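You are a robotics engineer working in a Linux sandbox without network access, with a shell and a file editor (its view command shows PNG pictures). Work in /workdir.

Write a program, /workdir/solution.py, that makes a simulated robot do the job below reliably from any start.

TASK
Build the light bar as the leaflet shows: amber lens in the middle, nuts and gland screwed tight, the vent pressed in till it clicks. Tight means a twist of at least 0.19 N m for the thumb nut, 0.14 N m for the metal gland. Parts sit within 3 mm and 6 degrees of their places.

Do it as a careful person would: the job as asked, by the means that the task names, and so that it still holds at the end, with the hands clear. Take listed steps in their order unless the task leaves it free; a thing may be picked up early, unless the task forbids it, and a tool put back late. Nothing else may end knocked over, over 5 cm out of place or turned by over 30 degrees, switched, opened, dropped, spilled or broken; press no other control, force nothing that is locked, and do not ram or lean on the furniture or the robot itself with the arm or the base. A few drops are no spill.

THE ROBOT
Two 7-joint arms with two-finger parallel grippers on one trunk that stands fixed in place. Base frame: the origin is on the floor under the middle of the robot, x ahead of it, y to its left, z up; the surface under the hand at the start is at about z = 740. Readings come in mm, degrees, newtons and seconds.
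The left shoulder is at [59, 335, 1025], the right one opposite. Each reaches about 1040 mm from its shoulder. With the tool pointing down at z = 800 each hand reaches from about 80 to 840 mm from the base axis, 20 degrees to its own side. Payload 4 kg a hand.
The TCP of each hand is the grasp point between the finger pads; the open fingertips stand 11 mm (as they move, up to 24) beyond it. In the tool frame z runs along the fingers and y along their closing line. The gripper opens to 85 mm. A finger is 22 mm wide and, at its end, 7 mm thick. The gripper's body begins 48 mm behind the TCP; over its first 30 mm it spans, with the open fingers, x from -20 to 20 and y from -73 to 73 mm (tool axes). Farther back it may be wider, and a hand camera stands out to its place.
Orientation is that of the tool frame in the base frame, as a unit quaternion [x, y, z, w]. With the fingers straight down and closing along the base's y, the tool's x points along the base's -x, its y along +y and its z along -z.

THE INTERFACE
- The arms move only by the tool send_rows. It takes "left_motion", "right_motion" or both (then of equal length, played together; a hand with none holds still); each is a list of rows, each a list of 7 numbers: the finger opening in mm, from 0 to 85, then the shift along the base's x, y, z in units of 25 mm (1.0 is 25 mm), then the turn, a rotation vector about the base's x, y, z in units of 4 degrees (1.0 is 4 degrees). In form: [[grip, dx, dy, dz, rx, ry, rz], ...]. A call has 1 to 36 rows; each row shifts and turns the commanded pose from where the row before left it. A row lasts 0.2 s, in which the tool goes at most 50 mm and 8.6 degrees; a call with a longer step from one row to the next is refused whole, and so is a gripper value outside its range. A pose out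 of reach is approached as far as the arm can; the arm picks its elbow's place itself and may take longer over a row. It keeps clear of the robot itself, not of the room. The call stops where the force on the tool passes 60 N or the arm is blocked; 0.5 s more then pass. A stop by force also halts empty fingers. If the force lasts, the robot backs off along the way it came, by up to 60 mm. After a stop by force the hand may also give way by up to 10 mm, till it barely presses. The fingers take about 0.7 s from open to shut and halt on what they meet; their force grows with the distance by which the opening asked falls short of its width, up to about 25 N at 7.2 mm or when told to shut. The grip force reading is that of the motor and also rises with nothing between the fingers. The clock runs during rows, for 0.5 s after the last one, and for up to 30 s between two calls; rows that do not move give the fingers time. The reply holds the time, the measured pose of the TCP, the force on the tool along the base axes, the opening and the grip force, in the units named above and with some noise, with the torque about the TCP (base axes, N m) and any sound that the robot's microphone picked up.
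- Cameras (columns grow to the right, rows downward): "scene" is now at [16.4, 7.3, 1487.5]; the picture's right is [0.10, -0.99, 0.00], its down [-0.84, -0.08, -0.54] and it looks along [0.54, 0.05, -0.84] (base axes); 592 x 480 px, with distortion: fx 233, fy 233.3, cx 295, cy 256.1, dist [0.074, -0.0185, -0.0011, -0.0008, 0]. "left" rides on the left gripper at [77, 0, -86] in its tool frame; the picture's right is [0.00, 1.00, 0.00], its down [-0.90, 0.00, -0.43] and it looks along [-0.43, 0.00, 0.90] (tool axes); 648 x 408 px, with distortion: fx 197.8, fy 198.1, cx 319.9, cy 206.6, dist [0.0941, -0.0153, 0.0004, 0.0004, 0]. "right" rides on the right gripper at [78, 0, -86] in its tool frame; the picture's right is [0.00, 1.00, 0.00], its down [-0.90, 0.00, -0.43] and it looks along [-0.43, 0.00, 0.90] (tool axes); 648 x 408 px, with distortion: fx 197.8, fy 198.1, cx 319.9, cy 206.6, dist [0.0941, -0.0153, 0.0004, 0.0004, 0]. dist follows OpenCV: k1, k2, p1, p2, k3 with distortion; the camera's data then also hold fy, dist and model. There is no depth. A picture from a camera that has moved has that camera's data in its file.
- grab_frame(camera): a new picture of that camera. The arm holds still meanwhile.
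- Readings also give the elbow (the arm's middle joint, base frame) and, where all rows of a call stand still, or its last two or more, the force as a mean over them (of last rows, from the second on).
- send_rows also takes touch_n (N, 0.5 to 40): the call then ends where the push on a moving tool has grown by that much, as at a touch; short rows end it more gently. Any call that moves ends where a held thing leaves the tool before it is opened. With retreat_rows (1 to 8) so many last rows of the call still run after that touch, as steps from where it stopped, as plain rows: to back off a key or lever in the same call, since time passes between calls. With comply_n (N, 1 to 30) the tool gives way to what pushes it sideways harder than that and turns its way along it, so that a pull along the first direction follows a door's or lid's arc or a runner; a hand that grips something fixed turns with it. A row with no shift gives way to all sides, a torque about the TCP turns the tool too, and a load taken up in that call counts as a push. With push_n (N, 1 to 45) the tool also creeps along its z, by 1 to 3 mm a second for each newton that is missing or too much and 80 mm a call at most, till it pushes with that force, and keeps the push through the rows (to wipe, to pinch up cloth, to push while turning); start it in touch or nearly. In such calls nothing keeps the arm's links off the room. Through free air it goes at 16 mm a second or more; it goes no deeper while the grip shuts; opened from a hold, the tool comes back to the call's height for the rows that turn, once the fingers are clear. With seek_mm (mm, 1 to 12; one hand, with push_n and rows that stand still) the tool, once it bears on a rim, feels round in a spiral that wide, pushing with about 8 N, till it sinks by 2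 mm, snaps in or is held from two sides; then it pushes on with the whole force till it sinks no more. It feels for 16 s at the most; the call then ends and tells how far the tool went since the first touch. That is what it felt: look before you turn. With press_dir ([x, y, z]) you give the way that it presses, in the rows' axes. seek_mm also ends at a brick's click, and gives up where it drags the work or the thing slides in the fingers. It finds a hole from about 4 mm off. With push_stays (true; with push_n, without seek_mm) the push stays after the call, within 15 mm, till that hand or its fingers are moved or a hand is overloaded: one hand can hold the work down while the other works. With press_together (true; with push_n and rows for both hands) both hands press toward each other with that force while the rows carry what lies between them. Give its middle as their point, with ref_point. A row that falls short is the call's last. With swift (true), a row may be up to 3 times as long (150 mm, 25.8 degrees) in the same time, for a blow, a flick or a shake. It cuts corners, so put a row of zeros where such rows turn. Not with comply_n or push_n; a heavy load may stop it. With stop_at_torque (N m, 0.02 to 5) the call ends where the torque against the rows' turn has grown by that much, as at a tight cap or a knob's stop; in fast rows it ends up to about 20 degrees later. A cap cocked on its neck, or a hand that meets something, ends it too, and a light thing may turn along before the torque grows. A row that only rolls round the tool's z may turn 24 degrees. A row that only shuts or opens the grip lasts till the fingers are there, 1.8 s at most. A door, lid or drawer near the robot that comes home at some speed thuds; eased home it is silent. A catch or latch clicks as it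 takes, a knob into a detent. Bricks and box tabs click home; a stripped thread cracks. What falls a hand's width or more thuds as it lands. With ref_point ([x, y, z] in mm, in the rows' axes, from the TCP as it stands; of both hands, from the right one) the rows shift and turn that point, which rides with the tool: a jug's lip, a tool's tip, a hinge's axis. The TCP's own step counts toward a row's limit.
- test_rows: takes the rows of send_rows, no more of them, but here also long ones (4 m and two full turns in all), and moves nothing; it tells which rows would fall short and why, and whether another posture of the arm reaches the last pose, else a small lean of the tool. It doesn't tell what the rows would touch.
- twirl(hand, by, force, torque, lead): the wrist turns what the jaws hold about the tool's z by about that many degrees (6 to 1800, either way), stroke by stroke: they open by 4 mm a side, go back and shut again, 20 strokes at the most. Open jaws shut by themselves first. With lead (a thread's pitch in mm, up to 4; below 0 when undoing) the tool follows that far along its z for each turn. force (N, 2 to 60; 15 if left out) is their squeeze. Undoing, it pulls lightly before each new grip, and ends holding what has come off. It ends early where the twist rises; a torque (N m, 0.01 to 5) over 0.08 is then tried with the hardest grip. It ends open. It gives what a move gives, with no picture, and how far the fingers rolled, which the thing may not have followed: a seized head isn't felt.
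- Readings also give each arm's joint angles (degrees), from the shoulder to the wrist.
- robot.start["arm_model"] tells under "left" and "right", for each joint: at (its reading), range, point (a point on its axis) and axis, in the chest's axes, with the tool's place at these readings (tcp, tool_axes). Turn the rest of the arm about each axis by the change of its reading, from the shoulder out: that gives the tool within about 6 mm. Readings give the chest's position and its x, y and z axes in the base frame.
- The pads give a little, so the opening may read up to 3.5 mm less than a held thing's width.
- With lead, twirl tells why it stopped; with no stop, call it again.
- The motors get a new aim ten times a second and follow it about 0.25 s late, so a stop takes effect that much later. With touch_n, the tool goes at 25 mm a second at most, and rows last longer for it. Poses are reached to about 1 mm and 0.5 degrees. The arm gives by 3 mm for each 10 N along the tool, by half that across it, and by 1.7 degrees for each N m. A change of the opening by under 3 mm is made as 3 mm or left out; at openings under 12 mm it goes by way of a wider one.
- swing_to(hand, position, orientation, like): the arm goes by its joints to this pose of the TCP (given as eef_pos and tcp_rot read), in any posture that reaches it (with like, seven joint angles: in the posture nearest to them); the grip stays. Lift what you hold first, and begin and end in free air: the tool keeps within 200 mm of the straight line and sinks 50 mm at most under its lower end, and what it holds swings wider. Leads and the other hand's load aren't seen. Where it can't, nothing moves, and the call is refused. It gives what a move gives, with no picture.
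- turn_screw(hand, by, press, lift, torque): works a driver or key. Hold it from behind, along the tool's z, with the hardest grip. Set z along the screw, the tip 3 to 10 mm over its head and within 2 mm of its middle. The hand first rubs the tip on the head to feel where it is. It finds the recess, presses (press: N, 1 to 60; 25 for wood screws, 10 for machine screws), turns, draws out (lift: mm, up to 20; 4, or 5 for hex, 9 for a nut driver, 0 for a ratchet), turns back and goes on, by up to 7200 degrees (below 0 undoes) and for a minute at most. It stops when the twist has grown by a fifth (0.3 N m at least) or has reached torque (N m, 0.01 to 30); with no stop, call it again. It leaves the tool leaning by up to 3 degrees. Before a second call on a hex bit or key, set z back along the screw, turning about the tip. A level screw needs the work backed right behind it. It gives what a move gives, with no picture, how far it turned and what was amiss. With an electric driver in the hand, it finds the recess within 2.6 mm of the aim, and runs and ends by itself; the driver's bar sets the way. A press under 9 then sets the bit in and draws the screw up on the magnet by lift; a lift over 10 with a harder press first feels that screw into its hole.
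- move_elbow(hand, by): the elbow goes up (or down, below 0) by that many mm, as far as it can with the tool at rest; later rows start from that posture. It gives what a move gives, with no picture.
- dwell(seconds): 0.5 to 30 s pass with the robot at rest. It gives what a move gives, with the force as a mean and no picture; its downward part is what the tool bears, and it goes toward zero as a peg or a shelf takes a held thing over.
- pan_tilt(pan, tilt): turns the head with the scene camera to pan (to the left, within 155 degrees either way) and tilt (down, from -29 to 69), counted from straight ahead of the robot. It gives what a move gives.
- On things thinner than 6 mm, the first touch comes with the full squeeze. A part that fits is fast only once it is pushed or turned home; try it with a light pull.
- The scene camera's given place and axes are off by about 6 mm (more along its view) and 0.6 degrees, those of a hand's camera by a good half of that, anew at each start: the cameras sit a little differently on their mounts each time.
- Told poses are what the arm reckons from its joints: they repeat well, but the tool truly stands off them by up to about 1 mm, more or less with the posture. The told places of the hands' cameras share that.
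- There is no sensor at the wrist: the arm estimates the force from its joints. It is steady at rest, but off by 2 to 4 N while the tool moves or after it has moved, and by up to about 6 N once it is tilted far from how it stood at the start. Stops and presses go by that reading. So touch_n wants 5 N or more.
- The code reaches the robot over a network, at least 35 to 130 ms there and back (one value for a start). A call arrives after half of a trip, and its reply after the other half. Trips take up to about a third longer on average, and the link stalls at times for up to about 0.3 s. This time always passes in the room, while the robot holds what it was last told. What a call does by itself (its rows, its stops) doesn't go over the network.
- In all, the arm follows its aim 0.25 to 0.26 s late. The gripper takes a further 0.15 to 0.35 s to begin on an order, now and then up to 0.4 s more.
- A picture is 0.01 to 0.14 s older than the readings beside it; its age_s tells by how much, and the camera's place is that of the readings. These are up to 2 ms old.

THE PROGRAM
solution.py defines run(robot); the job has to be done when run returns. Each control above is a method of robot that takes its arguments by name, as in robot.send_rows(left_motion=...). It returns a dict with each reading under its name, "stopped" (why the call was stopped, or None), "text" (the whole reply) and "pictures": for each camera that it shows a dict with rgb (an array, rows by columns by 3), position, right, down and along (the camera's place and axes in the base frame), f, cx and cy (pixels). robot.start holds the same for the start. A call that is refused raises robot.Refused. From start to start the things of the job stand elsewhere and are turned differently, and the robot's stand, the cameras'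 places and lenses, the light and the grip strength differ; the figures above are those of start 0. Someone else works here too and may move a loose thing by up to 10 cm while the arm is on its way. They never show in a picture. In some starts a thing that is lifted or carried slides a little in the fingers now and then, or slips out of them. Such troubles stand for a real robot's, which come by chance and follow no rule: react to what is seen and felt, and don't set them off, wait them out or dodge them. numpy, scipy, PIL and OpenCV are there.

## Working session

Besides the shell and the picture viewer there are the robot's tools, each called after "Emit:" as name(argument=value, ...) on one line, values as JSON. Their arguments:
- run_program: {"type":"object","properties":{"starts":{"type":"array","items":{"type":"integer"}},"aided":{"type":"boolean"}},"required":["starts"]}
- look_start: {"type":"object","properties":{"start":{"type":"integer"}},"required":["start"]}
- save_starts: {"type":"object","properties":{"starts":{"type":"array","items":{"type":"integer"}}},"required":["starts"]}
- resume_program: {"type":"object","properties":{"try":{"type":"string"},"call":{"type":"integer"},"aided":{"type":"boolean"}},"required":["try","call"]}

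Start 0 reads:
clock: 0.0
left_eef_pos: [482.3, 249.9, 1019.5]
left_tcp_rot: [0.0, 1.0, 0.0, 0.0]
left_force: [0.0, 0.0, 0.0]
left_wrist_torque: [0.0, 0.0, 0.0]
left_grip_width: 85.1
left_grip_force: 0.1
left_joint angles: [-9.9, 20.7, -29.0, 88.9, 10.3, 73.0, 159.5]
left_elbow: [202.1, 361.1, 1420.1]
right_eef_pos: [521.2, -152.3, 996.3]
right_tcp_rot: [0.0, 1.0, 0.0, -0.001]
right_force: [0.0, 0.0, 0.0]
right_wrist_torque: [0.0, 0.0, 0.0]
right_grip_width: 85.1
right_grip_force: 0.1
right_joint angles: [-0.3, 32.0, -35.9, 78.6, 18.6, 75.4, 143.8]
right_elbow: [279.9, -338.0, 1383.9]
chest position: [0.1, -0.1, 1024.8]
chest axes: [[1.0, 0.0004, 0.0], [-0.0004, 1.0, 0.0], [0.0, 0.0, 1.0]]
head pan, tilt: [5.7, 57.4]
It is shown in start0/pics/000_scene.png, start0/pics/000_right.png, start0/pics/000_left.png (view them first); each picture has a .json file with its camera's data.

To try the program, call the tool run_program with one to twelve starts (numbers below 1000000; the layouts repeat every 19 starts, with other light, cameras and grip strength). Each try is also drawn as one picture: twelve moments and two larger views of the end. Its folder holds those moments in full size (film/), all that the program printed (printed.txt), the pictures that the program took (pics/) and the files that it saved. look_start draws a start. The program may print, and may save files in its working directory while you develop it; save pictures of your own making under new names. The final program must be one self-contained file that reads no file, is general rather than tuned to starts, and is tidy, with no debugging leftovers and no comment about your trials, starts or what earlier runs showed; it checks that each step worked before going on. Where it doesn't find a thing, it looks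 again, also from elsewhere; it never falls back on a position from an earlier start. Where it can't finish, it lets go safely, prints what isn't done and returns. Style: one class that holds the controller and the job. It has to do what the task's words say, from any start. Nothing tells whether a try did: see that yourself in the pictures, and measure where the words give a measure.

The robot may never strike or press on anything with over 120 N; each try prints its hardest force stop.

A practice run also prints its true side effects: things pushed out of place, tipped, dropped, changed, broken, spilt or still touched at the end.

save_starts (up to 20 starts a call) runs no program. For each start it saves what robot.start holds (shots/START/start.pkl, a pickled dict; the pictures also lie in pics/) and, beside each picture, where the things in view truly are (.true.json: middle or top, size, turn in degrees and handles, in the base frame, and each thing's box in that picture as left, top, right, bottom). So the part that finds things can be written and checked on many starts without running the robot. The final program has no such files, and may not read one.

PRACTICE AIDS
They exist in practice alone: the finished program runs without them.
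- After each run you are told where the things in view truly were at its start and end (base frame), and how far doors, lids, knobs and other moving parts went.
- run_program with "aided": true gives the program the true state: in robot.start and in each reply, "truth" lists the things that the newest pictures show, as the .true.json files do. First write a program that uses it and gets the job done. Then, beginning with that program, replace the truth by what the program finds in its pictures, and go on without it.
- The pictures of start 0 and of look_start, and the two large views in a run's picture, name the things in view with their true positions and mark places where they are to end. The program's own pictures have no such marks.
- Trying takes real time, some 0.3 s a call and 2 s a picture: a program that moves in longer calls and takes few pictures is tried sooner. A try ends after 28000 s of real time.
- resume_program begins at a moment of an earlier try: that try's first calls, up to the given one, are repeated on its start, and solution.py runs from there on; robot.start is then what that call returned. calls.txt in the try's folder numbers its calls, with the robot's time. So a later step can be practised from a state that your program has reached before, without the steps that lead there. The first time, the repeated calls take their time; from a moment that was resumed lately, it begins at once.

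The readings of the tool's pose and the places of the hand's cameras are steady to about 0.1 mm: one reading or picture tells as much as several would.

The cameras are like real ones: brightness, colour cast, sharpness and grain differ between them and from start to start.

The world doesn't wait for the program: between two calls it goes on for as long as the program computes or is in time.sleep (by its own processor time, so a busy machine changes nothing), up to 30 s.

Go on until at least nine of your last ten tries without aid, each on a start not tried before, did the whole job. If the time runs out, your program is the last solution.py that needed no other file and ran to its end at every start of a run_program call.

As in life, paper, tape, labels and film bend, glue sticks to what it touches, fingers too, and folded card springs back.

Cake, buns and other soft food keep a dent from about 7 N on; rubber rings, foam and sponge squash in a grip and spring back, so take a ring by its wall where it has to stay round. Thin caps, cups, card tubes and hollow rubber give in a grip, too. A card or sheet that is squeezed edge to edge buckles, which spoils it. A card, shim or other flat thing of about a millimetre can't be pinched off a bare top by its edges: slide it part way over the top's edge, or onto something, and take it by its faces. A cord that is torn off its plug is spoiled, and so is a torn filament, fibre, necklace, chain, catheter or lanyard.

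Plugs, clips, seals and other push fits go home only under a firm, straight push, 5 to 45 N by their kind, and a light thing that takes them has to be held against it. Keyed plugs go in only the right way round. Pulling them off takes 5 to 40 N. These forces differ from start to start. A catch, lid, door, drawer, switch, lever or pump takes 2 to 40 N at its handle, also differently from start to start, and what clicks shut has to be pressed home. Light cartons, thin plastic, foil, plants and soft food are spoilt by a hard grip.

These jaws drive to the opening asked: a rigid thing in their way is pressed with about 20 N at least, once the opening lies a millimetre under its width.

```bash
cd /workdir; ls -laR . | head -50; nproc; free -g; python3 -c "import cv2, scipy, numpy; print(cv2.__version__, scipy.__version__, numpy.__version__)"; for f in start0/pics/*.json; do echo $f; cat $f; echo; done
```

```text
.:
total 16
drwxr-xr-x  4 agent agent 4096 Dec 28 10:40 .
drwxr-xr-x 22 root  root  4096 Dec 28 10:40 ..
drwxr-xr-x  2 agent agent 4096 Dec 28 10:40 pics
drwxr-xr-x  3 agent agent 4096 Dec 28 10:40 start0

./pics:
total 8
drwxr-xr-x 2 agent agent 4096 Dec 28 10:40 .
drwxr-xr-x 4 agent agent 4096 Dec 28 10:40 ..

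./start0:
total 12
drwxr-xr-x 3 agent agent 4096 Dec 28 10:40 .
drwxr-xr-x 4 agent agent 4096 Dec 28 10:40 ..
drwxr-xr-x 2 agent agent 4096 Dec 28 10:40 pics

./start0/pics:
total 1120
drwxr-xr-x 2 agent agent   4096 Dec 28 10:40 .
drwxr-xr-x 3 agent agent   4096 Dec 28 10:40 ..
-rw-r--r-- 1 agent agent    273 Jan  1  1970 000_left.json
-rw-r--r-- 1 agent agent 315713 Jan  1  1970 000_left.png
-rw-r--r-- 1 agent agent    273 Jan  1  1970 000_right.json
-rw-r--r-- 1 agent agent 390310 Jan  1  1970 000_right.png
-rw-r--r-- 1 agent agent    267 Jan  1  1970 000_scene.json
-rw-r--r-- 1 agent agent 412015 Jan  1  1970 000_scene.png
2
               total        used        free      shared  buff/cache   available
Mem:               3           0           3           0           0           3
Swap:              0           0           0
4.12.0 1.16.1 2.3.5
start0/pics/000_left.json
{"position": [405.2, 249.1, 1104.9], "right": [-0.0002, 1.0, -0.0006], "down": [0.9031, 0.0005, 0.4296], "along": [0.4296, -0.0004, -0.9031], "f": 197.8, "cx": 319.9, "cy": 206.6, "fy": 198.1, "dist": [0.0941, -0.0153, 0.0004, 0.0004, 0], "model": "radial", "age_s": 0.038}
start0/pics/000_right.json
{"position": [443.2, -151.7, 1082.0], "right": [-0.0002, 1.0, 0.0004], "down": [0.9041, -0.0001, 0.4273], "along": [0.4273, 0.0005, -0.9041], "f": 197.8, "cx": 319.9, "cy": 206.6, "fy": 198.1, "dist": [0.0941, -0.0153, 0.0004, 0.0004, 0], "model": "radial", "age_s": 0.055}
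start0/pics/000_scene.json
{"position": [16.4, 7.3, 1487.5], "right": [0.1, -0.995, 0.0], "down": [-0.8383, -0.0842, -0.5387], "along": [0.536, 0.0539, -0.8425], "f": 233.0, "cx": 295.0, "cy": 256.1, "fy": 233.3, "dist": [0.074, -0.0185, -0.0011, -0.0008, 0], "model": "radial", "age_s": 0.026}
```

View /workdir/start0/pics/000_scene.png

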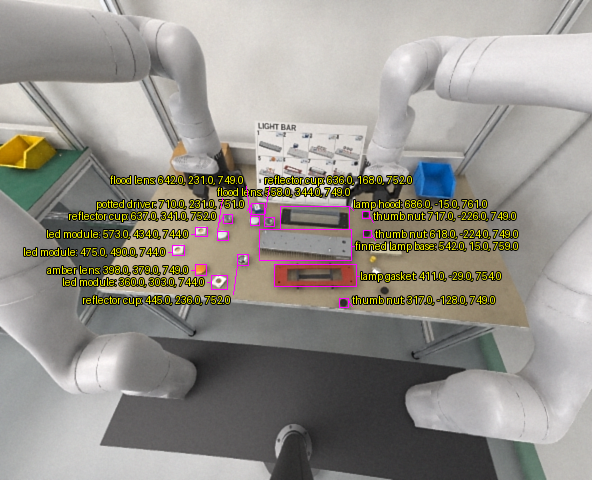

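View /workdir/start0/pics/000_right.png

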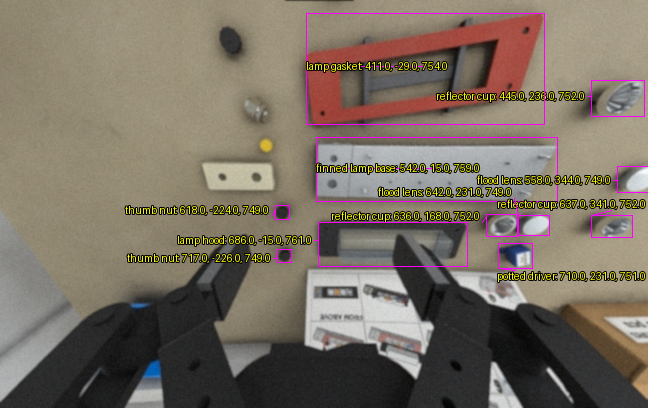

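View /workdir/start0/pics/000_left.png

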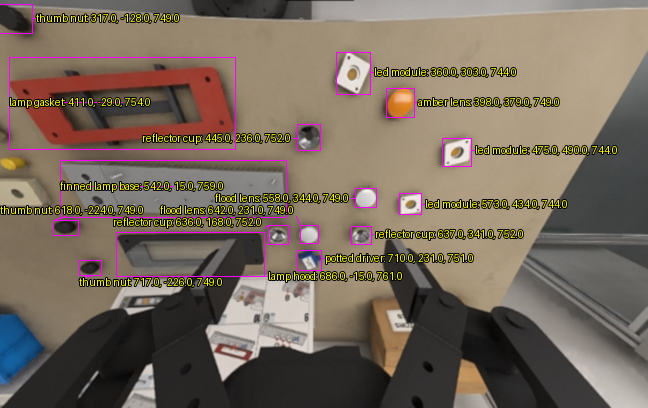

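Emit:
save_starts(starts=[0,1,2,3,4,5,6,7,8,9,10,11,12,13,14,15,16,17,18])

```text
shots/0: start.pkl, pics/000_scene.true.json, pics/000_right.true.json, pics/000_left.true.json
shots/1: start.pkl, pics/000_scene.true.json, pics/000_right.true.json, pics/000_left.true.json
shots/2: start.pkl, pics/000_scene.true.json, pics/000_right.true.json, pics/000_left.true.json
shots/3: start.pkl, pics/000_scene.true.json, pics/000_right.true.json, pics/000_left.true.json
shots/4: start.pkl, pics/000_scene.true.json, pics/000_right.true.json, pics/000_left.true.json
shots/5: start.pkl, pics/000_scene.true.json, pics/000_right.true.json, pics/000_left.true.json
shots/6: start.pkl, pics/000_scene.true.json, pics/000_right.true.json, pics/000_left.true.json
shots/7: start.pkl, pics/000_scene.true.json, pics/000_right.true.json, pics/000_left.true.json
shots/8: start.pkl, pics/000_scene.true.json, pics/000_right.true.json, pics/000_left.true.json
shots/9: start.pkl, pics/000_scene.true.json, pics/000_right.true.json, pics/000_left.true.json
shots/10: start.pkl, pics/000_scene.true.json, pics/000_right.true.json, pics/000_left.true.json
shots/11: start.pkl, pics/000_scene.true.json, pics/000_right.true.json, pics/000_left.true.json
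shots/12: start.pkl, pics/000_scene.true.json, pics/000_right.true.json, pics/000_left.true.json
shots/13: start.pkl, pics/000_scene.true.json, pics/000_right.true.json, pics/000_left.true.json
shots/14: start.pkl, pics/000_scene.true.json, pics/000_right.true.json, pics/000_left.true.json
shots/15: start.pkl, pics/000_scene.true.json, pics/000_right.true.json, pics/000_left.true.json
shots/16: start.pkl, pics/000_scene.true.json, pics/000_right.true.json, pics/000_left.true.json
shots/17: start.pkl, pics/000_scene.true.json, pics/000_right.true.json, pics/000_left.true.json
shots/18: start.pkl, pics/000_scene.true.json, pics/000_right.true.json, pics/000_left.true.json
```

Emit:
look_start(start=1)

```text
clock: 0.0
left_eef_pos: [446.7, 108.0, 1071.5]
left_tcp_rot: [0.0, 1.0, 0.0, 0.0]
left_force: [0.0, 0.0, 0.0]
left_wrist_torque: [0.0, 0.0, 0.0]
left_grip_width: 85.3
left_grip_force: 0.1
left_joint angles: [14.3, 20.4, -22.8, 78.5, 7.8, 82.7, 143.2]
left_elbow: [200.9, 300.0, 1419.9]
right_eef_pos: [566.9, -435.7, 998.8]
right_tcp_rot: [-0.001, 1.0, 0.0, 0.001]
right_force: [0.0, 0.0, 0.0]
right_wrist_torque: [0.0, 0.0, 0.0]
right_grip_width: 85.3
right_grip_force: 0.0
right_joint angles: [21.2, 41.0, 64.7, 75.7, -36.6, 85.1, -139.5]
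right_elbow: [324.9, -237.0, 1339.3]
chest position: [0.0, 0.2, 1024.8]
chest axes: [[1.0, 0.0004, 0.0], [-0.0004, 1.0, 0.0], [0.0, 0.0, 1.0]]
head pan, tilt: [-7.6, 57.1]
pictures: runs/002_start1/pics/000_scene.png, runs/002_start1/pics/000_right.png, runs/002_start1/pics/000_left.png
```

```bash
cd /workdir; cat shots/0/pics/000_scene.true.json; echo; cat shots/0/pics/000_right.true.json; echo; python3 -c "
import pickle
s=pickle.load(open('shots/0/start.pkl','rb'))
for k,v in s.items():
    if k=='pictures':
        for c,p in v.items(): print(c,{a:(b if a!='rgb' else b.shape) for a,b in p.items()})
    else: print(k,':',v)
"
```

```text
{"time_s": 0.0, "things": [{"name": "finned lamp base", "centre": [542.0, 15.0, 759.0], "size": [346.0, 86.0, 38.0], "yaw": -92.0, "tilt": 0, "foot_top_z": [740.0, 778.0], "box": [259, 229, 351, 260]}, {"name": "potted driver", "centre": [710.0, 231.0, 751.0], "size": [36.0, 47.0, 22.0], "yaw": 23.0, "tilt": 0, "foot_top_z": [740.0, 762.0], "box": [251, 203, 264, 214]}, {"name": "led module", "centre": [573.0, 434.0, 744.0], "size": [38.0, 38.0, 9.0], "yaw": -170.0, "tilt": 0, "foot_top_z": [740.0, 749.0], "box": [195, 227, 207, 236]}, {"name": "reflector cup", "centre": [637.0, 341.0, 752.0], "size": [38.0, 38.0, 25.0], "yaw": -138.0, "tilt": 0, "foot_top_z": [740.0, 765.0], "box": [223, 214, 232, 223]}, {"name": "flood lens", "centre": [558.0, 344.0, 749.0], "size": [38.0, 38.0, 18.0], "yaw": -5.0, "tilt": 0, "foot_top_z": [740.0, 757.0], "box": [217, 231, 228, 240]}, {"name": "led module", "centre": [475.0, 490.0, 744.0], "size": [38.0, 38.0, 9.0], "yaw": 105.0, "tilt": 0, "foot_top_z": [740.0, 749.0], "box": [172, 245, 184, 255]}, {"name": "reflector cup", "centre": [445.0, 236.0, 752.0], "size": [38.0, 38.0, 25.0], "yaw": 176.0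, "tilt": 0, "foot_top_z": [740.0, 765.0], "box": [237, 254, 248, 265]}, {"name": "amber lens", "centre": [398.0, 379.0, 749.0], "size": [38.0, 38.0, 18.0], "yaw": -50.0, "tilt": 0, "foot_top_z": [740.0, 757.0], "box": [195, 264, 206, 275]}, {"name": "led module", "centre": [360.0, 303.0, 744.0], "size": [38.0, 38.0, 9.0], "yaw": -23.0, "tilt": 0, "foot_top_z": [740.0, 749.0], "box": [211, 275, 227, 289]}, {"name": "reflector cup", "centre": [636.0, 168.0, 752.0], "size": [38.0, 38.0, 25.0], "yaw": -6.0, "tilt": 0, "foot_top_z": [740.0, 765.0], "box": [264, 217, 274, 226]}, {"name": "flood lens", "centre": [642.0, 231.0, 749.0], "size": [38.0, 38.0, 18.0], "yaw": 12.0, "tilt": 0, "foot_top_z": [740.0, 757.0], "box": [250, 216, 259, 225]}, {"name": "lamp gasket", "centre": [411.0, -29.0, 754.0], "size": [282.0, 84.0, 4.0], "yaw": -84.0, "tilt": 0, "foot_top_z": [752.0, 756.0], "box": [274, 264, 356, 286]}, {"name": "lamp hood", "centre": [686.0, -15.0, 761.0], "size": [282.0, 84.0, 42.0], "yaw": -90.0, "tilt": 0, "foot_top_z": [740.0, 782.0], "box": [280, 206, 349, 229]}, {"name": "thumb nut", "centre": [618.0, -224.0, 749.0], "size": [25.0, 25.0, 19.0], "yaw": -94.0, "tilt": 0, "foot_top_z": [740.0, 759.0], "box": [363, 230, 371, 237]}, {"name": "thumb nut", "centre": [717.0, -226.0, 749.0], "size": [25.0, 25.0, 19.0], "yaw": -122.0, "tilt": 0, "foot_top_z": [740.0, 759.0], "box": [362, 211, 369, 218]}, {"name": "thumb nut", "centre": [317.0, -128.0, 749.0], "size": [25.0, 25.0, 19.0], "yaw": 158.0, "tilt": 0, "foot_top_z": [740.0, 759.0], "box": [339, 298, 348, 307]}]}
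{"time_s": 0.0, "things": [{"name": "finned lamp base", "centre": [542.0, 15.0, 759.0], "size": [346.0, 86.0, 38.0], "yaw": -92.0, "tilt": 0, "foot_top_z": [740.0, 778.0], "box": [316, 137, 557, 201]}, {"name": "potted driver", "centre": [710.0, 231.0, 751.0], "size": [36.0, 47.0, 22.0], "yaw": 23.0, "tilt": 0, "foot_top_z": [740.0, 762.0], "box": [498, 243, 532, 268]}, {"name": "led module", "centre": [573.0, 434.0, 744.0], "size": [38.0, 38.0, 9.0], "yaw": -170.0, "tilt": 0, "foot_top_z": [740.0, 749.0]}, {"name": "reflector cup", "centre": [637.0, 341.0, 752.0], "size": [38.0, 38.0, 25.0], "yaw": -138.0, "tilt": 0, "foot_top_z": [740.0, 765.0], "box": [591, 215, 632, 237]}, {"name": "flood lens", "centre": [558.0, 344.0, 749.0], "size": [38.0, 38.0, 18.0], "yaw": -5.0, "tilt": 0, "foot_top_z": [740.0, 757.0], "box": [617, 166, 659, 192]}, {"name": "led module", "centre": [475.0, 490.0, 744.0], "size": [38.0, 38.0, 9.0], "yaw": 105.0, "tilt": 0, "foot_top_z": [740.0, 749.0]}, {"name": "reflector cup", "centre": [445.0, 236.0, 752.0], "size": [38.0, 38.0, 25.0], "yaw": 176.0, "tilt": 0, "foot_top_z": [740.0, 765.0], "box": [591, 80, 644, 116]}, {"name": "amber lens", "centre": [398.0, 379.0, 749.0], "size": [38.0, 38.0, 18.0], "yaw": -50.0, "tilt": 0, "foot_top_z": [740.0, 757.0]}, {"name": "led module", "centre": [360.0, 303.0, 744.0], "size": [38.0, 38.0, 9.0], "yaw": -23.0, "tilt": 0, "foot_top_z": [740.0, 749.0]}, {"name": "reflector cup", "centre": [636.0, 168.0, 752.0], "size": [38.0, 38.0, 25.0], "yaw": -6.0, "tilt": 0, "foot_top_z": [740.0, 765.0], "box": [486, 214, 517, 236]}, {"name": "flood lens", "centre": [642.0, 231.0, 749.0], "size": [38.0, 38.0, 18.0], "yaw": 12.0, "tilt": 0, "foot_top_z": [740.0, 757.0], "box": [518, 215, 549, 235]}, {"name": "lamp gasket",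 "centre": [411.0, -29.0, 754.0], "size": [282.0, 84.0, 4.0], "yaw": -84.0, "tilt": 0, "foot_top_z": [752.0, 756.0], "box": [306, 13, 544, 124]}, {"name": "lamp hood", "centre": [686.0, -15.0, 761.0], "size": [282.0, 84.0, 42.0], "yaw": -90.0, "tilt": 0, "foot_top_z": [740.0, 782.0], "box": [318, 222, 467, 266]}, {"name": "thumb nut", "centre": [618.0, -224.0, 749.0], "size": [25.0, 25.0, 19.0], "yaw": -94.0, "tilt": 0, "foot_top_z": [740.0, 759.0], "box": [275, 205, 289, 219]}, {"name": "thumb nut", "centre": [717.0, -226.0, 749.0], "size": [25.0, 25.0, 19.0], "yaw": -122.0, "tilt": 0, "foot_top_z": [740.0, 759.0], "box": [277, 249, 291, 262]}, {"name": "thumb nut", "centre": [317.0, -128.0, 749.0], "size": [25.0, 25.0, 19.0], "yaw": 158.0, "tilt": 0, "foot_top_z": [740.0, 759.0]}]}
stopped : None
text : clock: 0.0
left_eef_pos: [482.3, 249.9, 1019.5]
left_tcp_rot: [0.0, 1.0, 0.0, 0.0]
left_force: [0.0, 0.0, 0.0]
left_wrist_torque: [0.0, 0.0, 0.0]
left_grip_width: 85.1
left_grip_force: 0.1
left_joint angles: [-9.9, 20.7, -29.0, 88.9, 10.3, 73.0, 159.5]
left_elbow: [202.1, 361.1, 1420.1]
right_eef_pos: [521.2, -152.3, 996.3]
right_tcp_rot: [0.0, 1.0, 0.0, -0.001]
right_force: [0.0, 0.0, 0.0]
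right_wrist_torque: [0.0, 0.0, 0.0]
right_grip_width: 85.1
right_grip_force: 0.1
right_joint angles: [-0.3, 32.0, -35.9, 78.6, 18.6, 75.4, 143.8]
right_elbow: [279.9, -338.0, 1383.9]
chest position: [0.1, -0.1, 1024.8]
chest axes: [[1.0, 0.0004, 0.0], [-0.0004, 1.0, 0.0], [0.0, 0.0, 1.0]]
head pan, tilt: [5.7, 57.4]
clock : 0.0
left_eef_pos : [482.3, 249.9, 1019.5]
left_tcp_rot : [0.0, 1.0, 0.0, 0.0]
left_force : [0.0, 0.0, 0.0]
left_wrist_torque : [0.0, 0.0, 0.0]
left_grip_width : 85.1
left_grip_force : 0.1
left_joint angles : [-9.9, 20.7, -29.0, 88.9, 10.3, 73.0, 159.5]
left_elbow : [202.1, 361.1, 1420.1]
right_eef_pos : [521.2, -152.3, 996.3]
right_tcp_rot : [0.0, 1.0, 0.0, -0.001]
right_force : [0.0, 0.0, 0.0]
right_wrist_torque : [0.0, 0.0, 0.0]
right_grip_width : 85.1
right_grip_force : 0.1
right_joint angles : [-0.3, 32.0, -35.9, 78.6, 18.6, 75.4, 143.8]
right_elbow : [279.9, -338.0, 1383.9]
chest position : [0.1, -0.1, 1024.8]
chest axes : [[1.0, 0.0004, 0.0], [-0.0004, 1.0, 0.0], [0.0, 0.0, 1.0]]
head pan, tilt : [5.7, 57.4]
scene {'position': array([  16.4,    7.3, 1487.5]), 'right': array([ 0.1  , -0.995,  0.   ]), 'down': array([-0.8383, -0.0842, -0.5387]), 'along': array([ 0.536 ,  0.0539, -0.8425]), 'f': 233.0, 'cx': 295.0, 'cy': 256.1, 'fy': 233.3, 'dist': array([ 0.074 , -0.0185, -0.0011, -0.0008,  0.    ]), 'model': 'radial', 'age_s': 0.026, 'rgb': (480, 592, 3)}
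right {'position': array([ 443.2, -151.7, 1082. ]), 'right': array([-2.e-04,  1.e+00,  4.e-04]), 'down': array([ 9.041e-01, -1.000e-04,  4.273e-01]), 'along': array([ 4.273e-01,  5.000e-04, -9.041e-01]), 'f': 197.8, 'cx': 319.9, 'cy': 206.6, 'fy': 198.1, 'dist': array([ 0.0941, -0.0153,  0.0004,  0.0004,  0.    ]), 'model': 'radial', 'age_s': 0.055, 'rgb': (408, 648, 3)}
left {'position': array([ 405.2,  249.1, 1104.9]), 'right': array([-2.e-04,  1.e+00, -6.e-04]), 'down': array([9.031e-01, 5.000e-04, 4.296e-01]), 'along': array([ 4.296e-01, -4.000e-04, -9.031e-01]), 'f': 197.8, 'cx': 319.9, 'cy': 206.6, 'fy': 198.1, 'dist': array([ 0.0941, -0.0153,  0.0004,  0.0004,  0.    ]), 'model': 'radial', 'age_s': 0.038, 'rgb': (408, 648, 3)}
arm_model : {'left': {'at': [-9.95, 20.68, -28.97, 88.93, 10.3, 73.03, 159.53], 'range': [[-175.0, 175.0], [-126.0, 126.0], [-175.0, 175.0], [2.0, 145.0], [-175.0, 175.0], [-117.0, 117.0], [-175.0, 175.0]], 'point': [[60.0, 330.0, -128.4], [59.1, 335.3, 0.0], [131.2, 354.4, 196.8], [202.4, 361.3, 394.7], [387.4, 285.5, 335.1], [482.2, 249.9, 304.2], [482.3, 249.7, 136.8]], 'axis': [[0.0, 0.0, -1.0], [-0.1728, 0.985, 0.0], [0.3478, 0.061, 0.9356], [0.2952, 0.94, -0.1711], [0.8962, -0.3345, -0.2914], [0.3497, 0.9369, 0.0], [0.0005, -0.0002, -1.0]], 'slides': [False, False, False, False, False, False, False], 'tcp': [482.3, 249.7, -5.3], 'tool_axes': [[-1.0, 0.0, -0.0005], [0.0, 1.0, -0.0002], [0.0005, -0.0002, -1.0]]}, 'right': {'at': [-0.31, 31.99, -35.92, 78.63, 18.63, 75.41, 143.83], 'range': [[-175.0, 175.0], [-126.0, 126.0], [-175.0, 175.0], [2.0, 145.0], [-175.0, 175.0], [-117.0, 117.0], [-175.0, 175.0]], 'point': [[60.0, -330.0, -128.4], [60.0, -335.4, 0.0], [171.4, -342.3, 178.4], [279.7, -337.8, 358.8], [439.3, -213.6, 308.0], [522.0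, -153.0, 281.1], [521.4, -152.7, 113.7]], 'axis': [[0.0, 0.0, 1.0], [0.0053, 1.0, 0.0], [-0.5298, 0.0028, -0.8481], [-0.4932, 0.8125, 0.3108], [-0.7809, -0.5709, 0.2535], [-0.5898, 0.8076, 0.0019], [0.0024, -0.0006, 1.0]], 'slides': [False, False, False, False, False, False, False], 'tcp': [521.1, -152.6, -28.4], 'tool_axes': [[-1.0, 0.0004, 0.0024], [0.0004, 1.0, 0.0006], [-0.0024, 0.0006, -1.0]]}}
```

View /workdir/runs/002_start1/pics/000_scene.png

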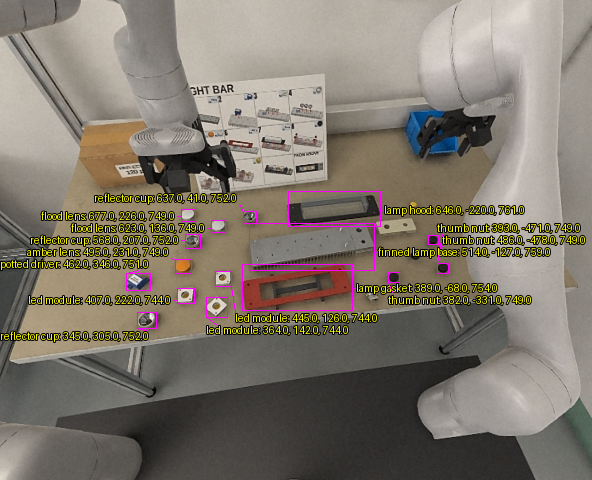

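```bash
cd /workdir; mkdir -p tmp; cat > tmp/mont.py <<'E'
import pickle, numpy as np, cv2, json
ims=[]
for i in range(19):
    s=pickle.load(open(f'shots/{i}/start.pkl','rb'))
    im=s['pictures']['scene']['rgb']
    print(i, im.shape, s['pictures']['scene']['position'], s['pictures']['scene']['f'], s['pictures']['left']['f'], s['pictures']['left']['rgb'].shape, s['left_eef_pos'], s['right_eef_pos'], s['chest position'], s['head pan, tilt'])
    im=cv2.cvtColor(im,cv2.COLOR_RGB2BGR)[60:380]
    cv2.putText(im,str(i),(5,25),0,0.8,(0,0,255),2)
    ims.append(im)
ims.append(np.zeros_like(ims[0]))
for k in range(0,20,9):
    sub=ims[k:k+9]
    while len(sub)%3: sub.append(np.zeros_like(ims[0]))
    cv2.imwrite(f'tmp/m{k}.png',np.vstack([np.hstack(sub[j:j+3]) for j in range(0,len(sub),3)]))
for i in range(19):
    names={}
    for c in ['scene','left','right']:
        t=json.load(open(f'shots/{i}/pics/000_{c}.true.json'))
        for th in t['things']:
            names[(th['name'],tuple(th['centre']))]=th
    print(i,len(names),[(n,c,th['yaw']) for (n,c),th in names.items() if n in('finned lamp base','lamp gasket','lamp hood') or n not in ('led module','reflector cup','flood lens','amber lens','thumb nut','potted driver')])
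E
python3 tmp/mont.py
```

```text
0 (480, 592, 3) [  16.4    7.3 1487.5] 233.0 197.8 (408, 648, 3) [482.3, 249.9, 1019.5] [521.2, -152.3, 996.3] [0.1, -0.1, 1024.8] [5.7, 57.4]
1 (480, 592, 3) [  16.4   -9.6 1487.9] 312.9 197.8 (408, 648, 3) [446.7, 108.0, 1071.5] [566.9, -435.7, 998.8] [0.0, 0.2, 1024.8] [-7.6, 57.1]
2 (480, 592, 3) [  24.1  -19.2 1499.7] 238.5 197.8 (408, 648, 3) [486.8, 242.2, 1014.4] [480.3, -253.5, 1041.5] [-0.1, -0.0, 1024.7] [-13.5, 48.4]
3 (480, 592, 3) [  22.2   -8.1 1494.6] 226.9 197.8 (408, 648, 3) [427.6, 168.9, 1076.5] [522.4, -277.7, 1026.0] [-0.0, -0.0, 1024.9] [-5.9, 52.1]
4 (480, 592, 3) [  20.     9.8 1492. ] 223.4 197.8 (408, 648, 3) [520.6, 364.1, 1021.2] [508.8, -190.1, 1047.3] [-0.0, 0.0, 1024.8] [7.4, 53.9]
5 (480, 592, 3) [  24.8   10.4 1498.5] 258.0 197.8 (408, 648, 3) [517.5, 279.3, 1018.8] [437.1, -144.3, 1091.0] [0.1, 0.0, 1025.0] [7.4, 49.3]
6 (480, 592, 3) [  22.8   -1.9 1494.8] 232.8 197.8 (408, 648, 3) [422.2, 181.9, 1088.5] [502.2, -209.4, 1054.6] [0.1, 0.1, 1024.8] [-1.4, 51.9]
7 (480, 592, 3) [  12.9   -3.1 1483.7] 273.2 197.8 (408, 648, 3) [489.7, 235.8, 1001.5] [429.7, -164.4, 1073.5] [-0.1, 0.0, 1024.8] [-2.6, 60.5]
8 (480, 592, 3) [  23.9   14.3 1498.1] 227.9 197.8 (408, 648, 3) [451.1, 301.9, 1057.9] [428.4, -169.7, 1081.4] [-0.2, 0.1, 1024.9] [10.1, 49.5]
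9 (480, 592, 3) [  11.    26.4 1486.8] 255.9 197.8 (408, 648, 3) [447.0, 474.0, 1049.4] [538.6, -77.8, 982.5] [0.1, 0.1, 1024.7] [21.5, 58.0]
10 (480, 592, 3) [  14.3   -2.3 1485. ] 245.4 197.8 (408, 648, 3) [482.9, 249.2, 1062.9] [482.0, -250.0, 1056.6] [-0.1, 0.0, 1024.9] [-1.9, 59.4]
11 (480, 592, 3) [  17.5    8.2 1489. ] 228.8 197.8 (408, 648, 3) [506.9, 369.7, 997.3] [454.1, -72.0, 1029.9] [0.1, 0.0, 1024.8] [6.4, 56.3]
12 (480, 592, 3) [  14.6   21.9 1488.7] 272.7 197.8 (408, 648, 3) [466.8, 279.1, 1033.5] [373.3, -48.1, 1047.5] [0.1, -0.0, 1024.5] [17.2, 56.4]
13 (480, 592, 3) [  26.1    8.6 1500.1] 271.7 197.8 (408, 648, 3) [465.1, 281.7, 1060.5] [431.9, -158.3, 1060.3] [0.1, 0.0, 1024.8] [6.0, 48.2]
14 (480, 592, 3) [  23.8    3.2 1496.3] 257.3 197.8 (408, 648, 3) [428.7, 166.3, 1075.6] [494.7, -224.9, 986.0] [-0.0, 0.1, 1024.9] [2.3, 50.8]
15 (480, 592, 3) [  23.1  -14.1 1496.9] 263.3 197.8 (408, 648, 3) [428.7, 166.2, 1084.0] [481.5, -252.1, 1029.4] [-0.0, -0.1, 1024.6] [-10.1, 50.4]
16 (480, 592, 3) [  12.3   -1.9 1483.2] 308.2 197.8 (408, 648, 3) [411.6, 203.7, 1083.9] [439.1, -135.6, 1049.1] [0.1, -0.1, 1024.8] [-1.6, 60.9]
17 (480, 592, 3) [  22.2    9.9 1494.9] 231.0 197.8 (408, 648, 3) [490.7, 234.6, 1051.4] [429.3, -163.6, 1073.0] [-0.0, 0.0, 1024.8] [7.3, 51.9]
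18 (480, 592, 3) [1.9700e+01 1.4000e+00 1.4908e+03] 256.5 197.8 (408, 648, 3) [516.6, 168.5, 1029.8] [433.1, -154.5, 1087.4] [0.0, 0.1, 1024.8] [1.1, 54.8]
0 16 [('finned lamp base', (542.0, 15.0, 759.0), -92.0), ('lamp gasket', (411.0, -29.0, 754.0), -84.0), ('lamp hood', (686.0, -15.0, 761.0), -90.0)]
1 16 [('finned lamp base', (514.0, -127.0, 759.0), -87.0), ('lamp gasket', (389.0, -68.0, 754.0), -87.0), ('lamp hood', (646.0, -220.0, 761.0), -89.0)]
2 16 [('finned lamp base', (573.0, -106.0, 759.0), -84.0), ('lamp gasket', (425.0, -137.0, 754.0), -92.0), ('lamp hood', (695.0, -107.0, 761.0), -90.0)]
3 16 [('finned lamp base', (631.0, -92.0, 759.0), -84.0), ('lamp gasket', (492.0, -164.0, 754.0), -87.0), ('lamp hood', (775.0, -66.0, 761.0), -92.0)]
4 16 [('finned lamp base', (575.0, -2.0, 759.0), -90.0), ('lamp gasket', (457.0, 9.0, 754.0), -94.0), ('lamp hood', (701.0, 37.0, 761.0), 90.0)]
5 16 [('finned lamp base', (613.0, 21.0, 759.0), -92.0), ('lamp gasket', (494.0, -4.0, 754.0), -94.0), ('lamp hood', (727.0, 26.0, 761.0), -93.0)]
6 16 [('finned lamp base', (637.0, -52.0, 759.0), -89.0), ('lamp gasket', (504.0, -93.0, 754.0), -88.0), ('lamp hood', (799.0, -83.0, 761.0), -96.0)]
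7 16 [('finned lamp base', (561.0, -27.0, 759.0), -93.0), ('lamp gasket', (438.0, -46.0, 754.0), -90.0), ('lamp hood', (709.0, 44.0, 761.0), 94.0)]
8 16 [('finned lamp base', (600.0, -9.0, 759.0), -88.0), ('lamp gasket', (482.0, -10.0, 754.0), -90.0), ('lamp hood', (707.0, 19.0, 761.0), -90.0)]
9 16 [('finned lamp base', (595.0, 71.0, 759.0), -89.0), ('lamp gasket', (466.0, 88.0, 754.0), -87.0), ('lamp hood', (715.0, 136.0, 761.0), -89.0)]
10 16 [('finned lamp base', (611.0, -26.0, 759.0), -92.0), ('lamp gasket', (482.0, -27.0, 754.0), -90.0), ('lamp hood', (772.0, -60.0, 761.0), -88.0)]
11 16 [('finned lamp base', (514.0, 42.0, 759.0), -87.0), ('lamp gasket', (389.0, 53.0, 754.0), -93.0), ('lamp hood', (672.0, -6.0, 761.0), 103.0)]
12 16 [('finned lamp base', (516.0, 51.0, 759.0), -90.0), ('lamp gasket', (395.0, 50.0, 754.0), -90.0), ('lamp hood', (661.0, 40.0, 761.0), 93.0)]
13 16 [('finned lamp base', (581.0, 4.0, 759.0), -95.0), ('lamp gasket', (449.0, 23.0, 754.0), -91.0), ('lamp hood', (759.0, -5.0, 761.0), -89.0)]
14 16 [('finned lamp base', (659.0, -82.0, 759.0), -86.0), ('lamp gasket', (489.0, -52.0, 754.0), -95.0), ('lamp hood', (804.0, 104.0, 761.0), -93.0)]
15 16 [('finned lamp base', (571.0, -134.0, 759.0), -95.0), ('lamp gasket', (431.0, -99.0, 754.0), -91.0), ('lamp hood', (695.0, -120.0, 761.0), -91.0)]
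16 16 [('finned lamp base', (582.0, -51.0, 759.0), -90.0), ('lamp gasket', (445.0, -50.0, 754.0), -90.0), ('lamp hood', (698.0, -105.0, 761.0), -89.0)]
17 16 [('finned lamp base', (615.0, -21.0, 759.0), -87.0), ('lamp gasket', (477.0, 40.0, 754.0), -87.0), ('lamp hood', (764.0, -7.0, 761.0), 104.0)]
18 16 [('finned lamp base', (598.0, -37.0, 759.0), -90.0), ('lamp gasket', (475.0, -65.0, 754.0), -85.0), ('lamp hood', (732.0, -124.0, 761.0), -87.0)]
```

View /workdir/tmp/m0.png

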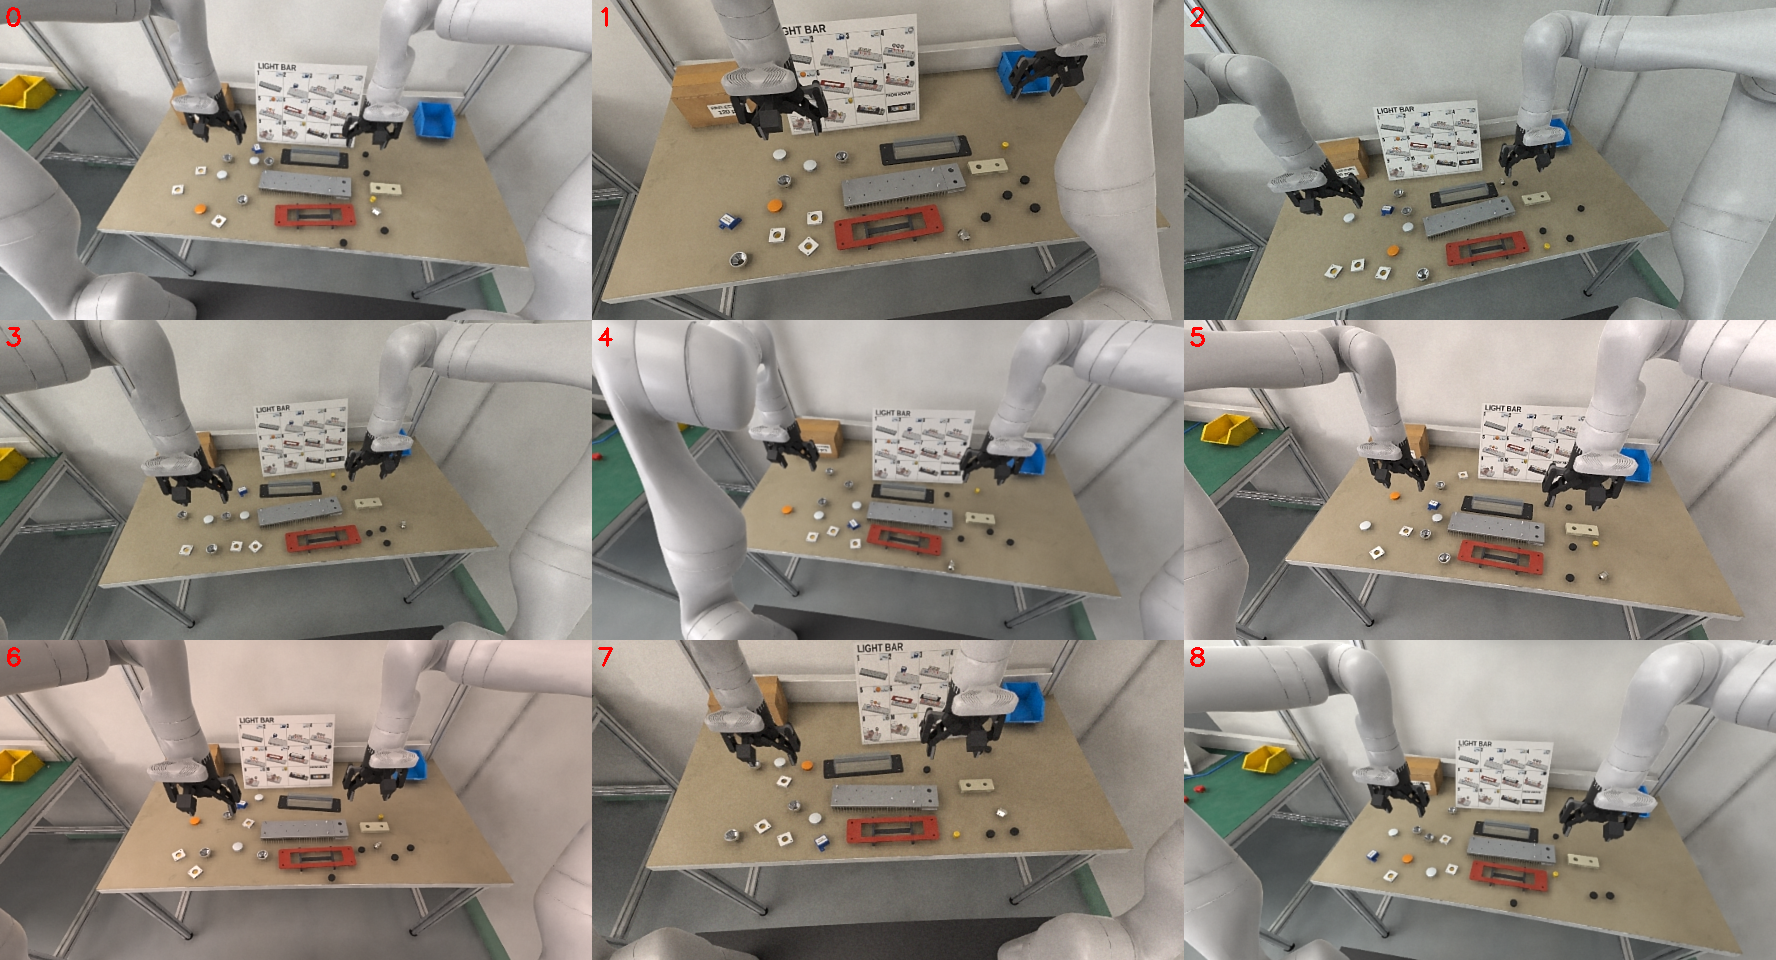

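View /workdir/tmp/m9.png

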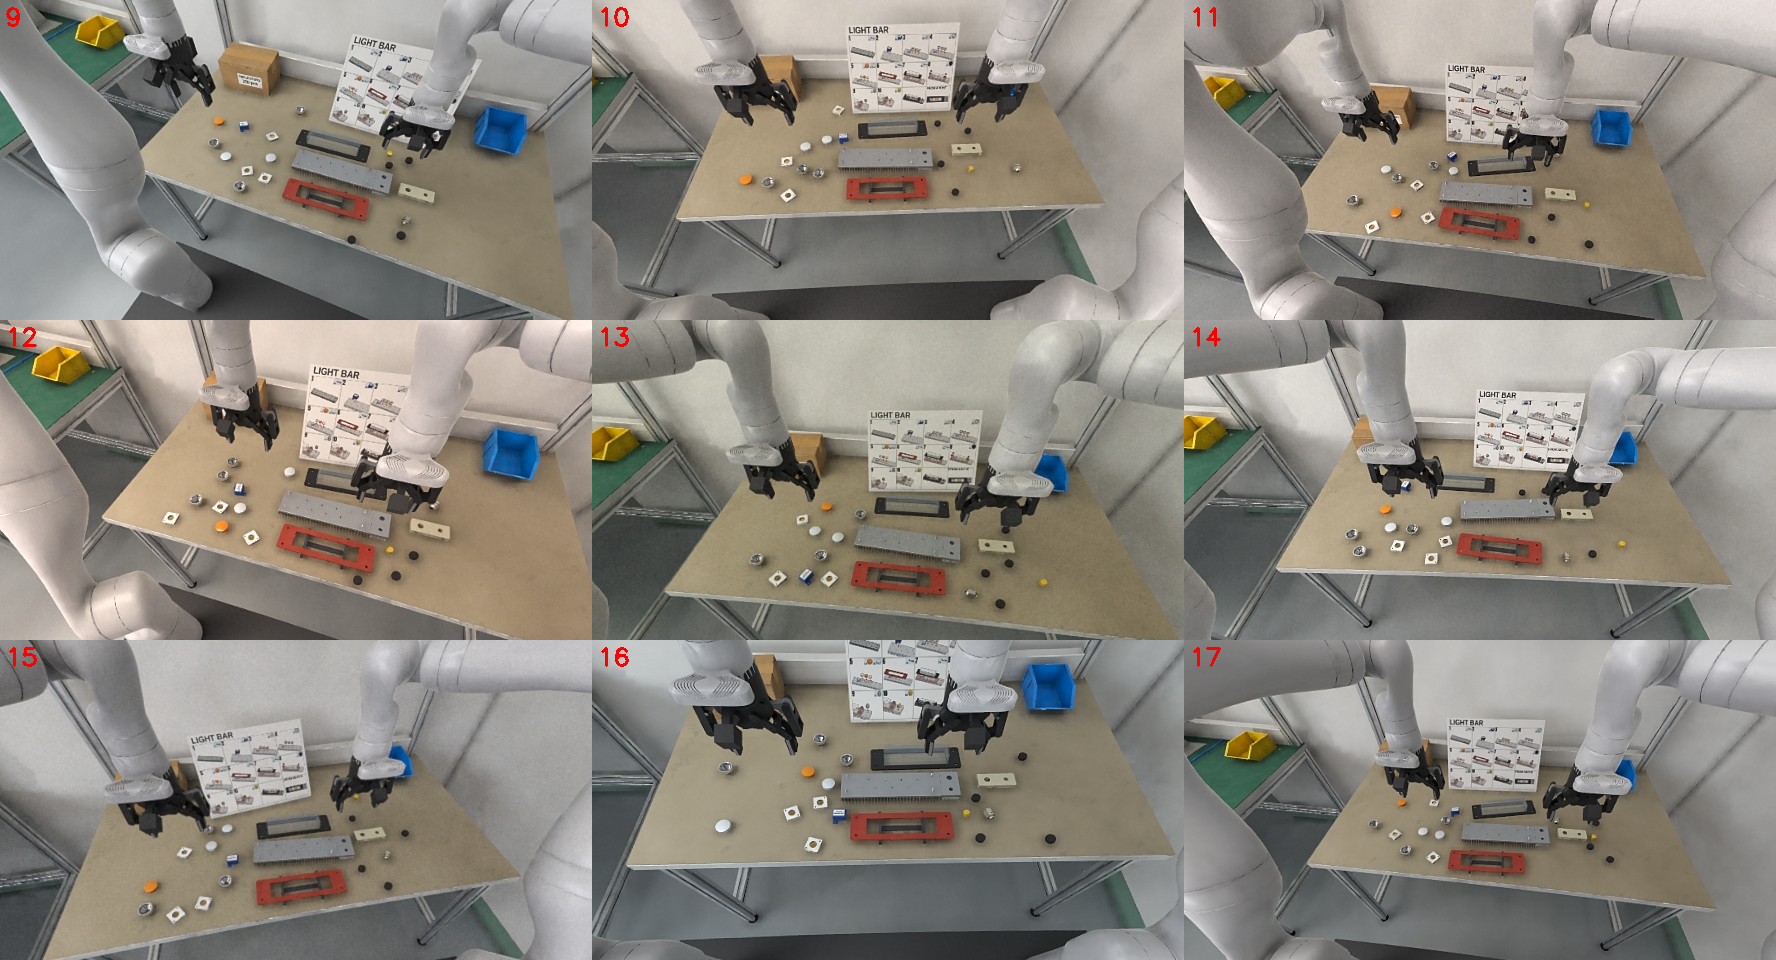

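```bash
cd /workdir; cat > tmp/cam.py <<'E'
import numpy as np, cv2, json, pickle
def KD(p):
    return np.array([[p['f'],0,p['cx']],[0,p['fy'],p['cy']],[0,0,1.]]), np.array(p['dist'],float)
def RR(p):
    R=np.array([p['right'],p['down'],p['along']],float)
    u,s,vt=np.linalg.svd(R); return u@vt
def ray(p,uv):
    K,D=KD(p)
    n=cv2.undistortPointsIter(np.array(uv,float).reshape(-1,1,2),K,D,None,None,(3,50,1e-9)).reshape(-1,2)
    d=np.c_[n,np.ones(len(n))]@RR(p)
    return d/np.linalg.norm(d,axis=1,keepdims=True)
def onz(p,uv,z):
    d=ray(p,uv); o=np.array(p['position'],float)
    return o+d*((z-o[2])/d[:,2])[:,None]
def proj(p,P):
    P=np.asarray(P,float); sh=P.shape[:-1]
    c=(P.reshape(-1,3)-np.array(p['position']))@RR(p).T
    z=np.maximum(c[:,2],1e-3)
    x,y=c[:,0]/z,c[:,1]/z
    k1,k2,p1,p2,k3=p['dist']
    r2=x*x+y*y
    g=1+k1*r2+k2*r2*r2+k3*r2**3
    u=x*g+2*p1*x*y+p2*(r2+2*x*x); v=y*g+p1*(r2+2*y*y)+2*p2*x*y
    out=np.c_[p['f']*u+p['cx'],p['fy']*v+p['cy']]
    out[(c[:,2]<1)|(r2>3.6)]=-1e4
    return out.reshape(sh+(2,))
def load(png):
    p=json.load(open(png.replace('.png','.json')))
    p['rgb']=cv2.cvtColor(cv2.imread(png),cv2.COLOR_BGR2RGB)
    return p
def plane(p,o,ex,ey,w,h,res):
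    o,ex,ey=map(lambda a:np.array(a,float),(o,ex,ey))
    a=(np.arange(int(w/res))+.5)*res-w/2; b=(np.arange(int(h/res))+.5)*res-h/2
    P=o+a[None,:,None]*ex+b[:,None,None]*ey
    uv=proj(p,P).astype(np.float32)
    return cv2.remap(p['rgb'],uv[...,0],uv[...,1],cv2.INTER_CUBIC)
def save(name,rgb): cv2.imwrite(name,cv2.cvtColor(rgb,cv2.COLOR_RGB2BGR))
E
cd tmp; python3 -c "
from cam import *
s=pickle.load(open('../shots/0/start.pkl','rb'))
p=s['pictures']['scene']
print(onz(p,[(258,201),(360,205)],740))
print(ray(p,[(255,121),(367,125)]))
for z in (900,950,1000): print(onz(p,[(255,121),(367,125)],z))
"
```

```text
[[ 764.63052908  247.94217427  740.        ]
 [ 784.39869484 -201.88429701  740.        ]]
[[ 0.85530593  0.23078459 -0.46388602]
 [ 0.86906521 -0.16948693 -0.46475783]]
[[1099.62347674  299.5828861   900.        ]
 [1114.98462751 -206.94829562  900.        ]]
[[1007.43424468  274.70774686  950.        ]
 [1021.48806347 -188.71439812  950.        ]]
[[ 915.24501261  249.83260762 1000.        ]
 [ 927.99149942 -170.48050062 1000.        ]]
```

```bash
cd /workdir; cat > tmp/lib0.py <<'E'
import numpy as np, cv2, time
from scipy.spatial.transform import Rotation as Rot
DOWN=np.array([[-1.,0,0],[0,1,0],[0,0,-1]])
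CAM=np.array([77.,0,-86])
def rz(a): return Rot.from_euler('z',a,degrees=True).as_matrix()
def ry(a): return Rot.from_euler('y',a,degrees=True).as_matrix()
def rx(a): return Rot.from_euler('x',a,degrees=True).as_matrix()
class B:
    def __init__(s,robot):
        s.r=robot; s.st=dict(robot.start); s.grip={h:min(85,s.st[h+'_grip_width']) for h in('left','right')}
    def call(s,name,**k):
        o=getattr(s.r,name)(**k); s.st.update(o); s.last=o; return o
    def pos(s,h): return np.array(s.st[h+'_eef_pos'],float)
    def rot(s,h): return Rot.from_quat(s.st[h+'_tcp_rot']).as_matrix()
    def move(s,h,p=None,R=None,grip=None,step=40,ang=8,hold=0,**k):
        if grip is not None: s.grip[h]=grip
        d=np.zeros(3) if p is None else np.array(p,float)-s.pos(h)
        w=np.zeros(3) if R is None else np.degrees(Rot.from_matrix(R@s.rot(h).T).as_rotvec())
        n=int(max(1,np.ceil(np.linalg.norm(d)/step),np.ceil(np.linalg.norm(w)/ang)))
        rows=[[float(s.grip[h]),*map(float,d/n/25),*map(float,w/n/4)]]*n+[[float(s.grip[h]),0,0,0,0,0,0]]*hold
        for i in range(0,len(rows),36):
            o=s.call('send_rows',**{h+'_motion':rows[i:i+36]},**k)
            if o['stopped']: print('STOP',o['stopped']); break
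        return o
    def look(s,h,c,R,**k):
        s.move(h,np.array(c)-R@CAM,R,hold=2,**k)
        return s.call('grab_frame',camera=h)
    def rep(s,h,tag=''):
        print(tag,s.st['clock'],s.st[h+'_eef_pos'],'F',s.st[h+'_force'],'T',s.st[h+'_wrist_torque'],'w',s.st[h+'_grip_width'],s.st[h+'_grip_force'],s.st[h+'_joint angles'],s.st['stopped'])
E
cp tmp/lib0.py solution.py; cat >> solution.py <<'E'
def run(robot):
    b=B(robot)
    t=time.time()
    o=b.move('left',[450,450,1050])
    print(o['text'],o['pictures'].keys(),time.time()-t)
    R=ry(-40)@DOWN
    b.move('right',[560,-150,1050],R)
    o=b.look('right',[560,25,1020],R); print(o['text'])
    for z,x in ((1010,705),(930,670),(865,640)):
        for y in (-120,-20,80,180):
            b.look('right',[x,y,z],R); b.rep('right')
    print(time.time()-t)
E
```

```text
(no output)
```

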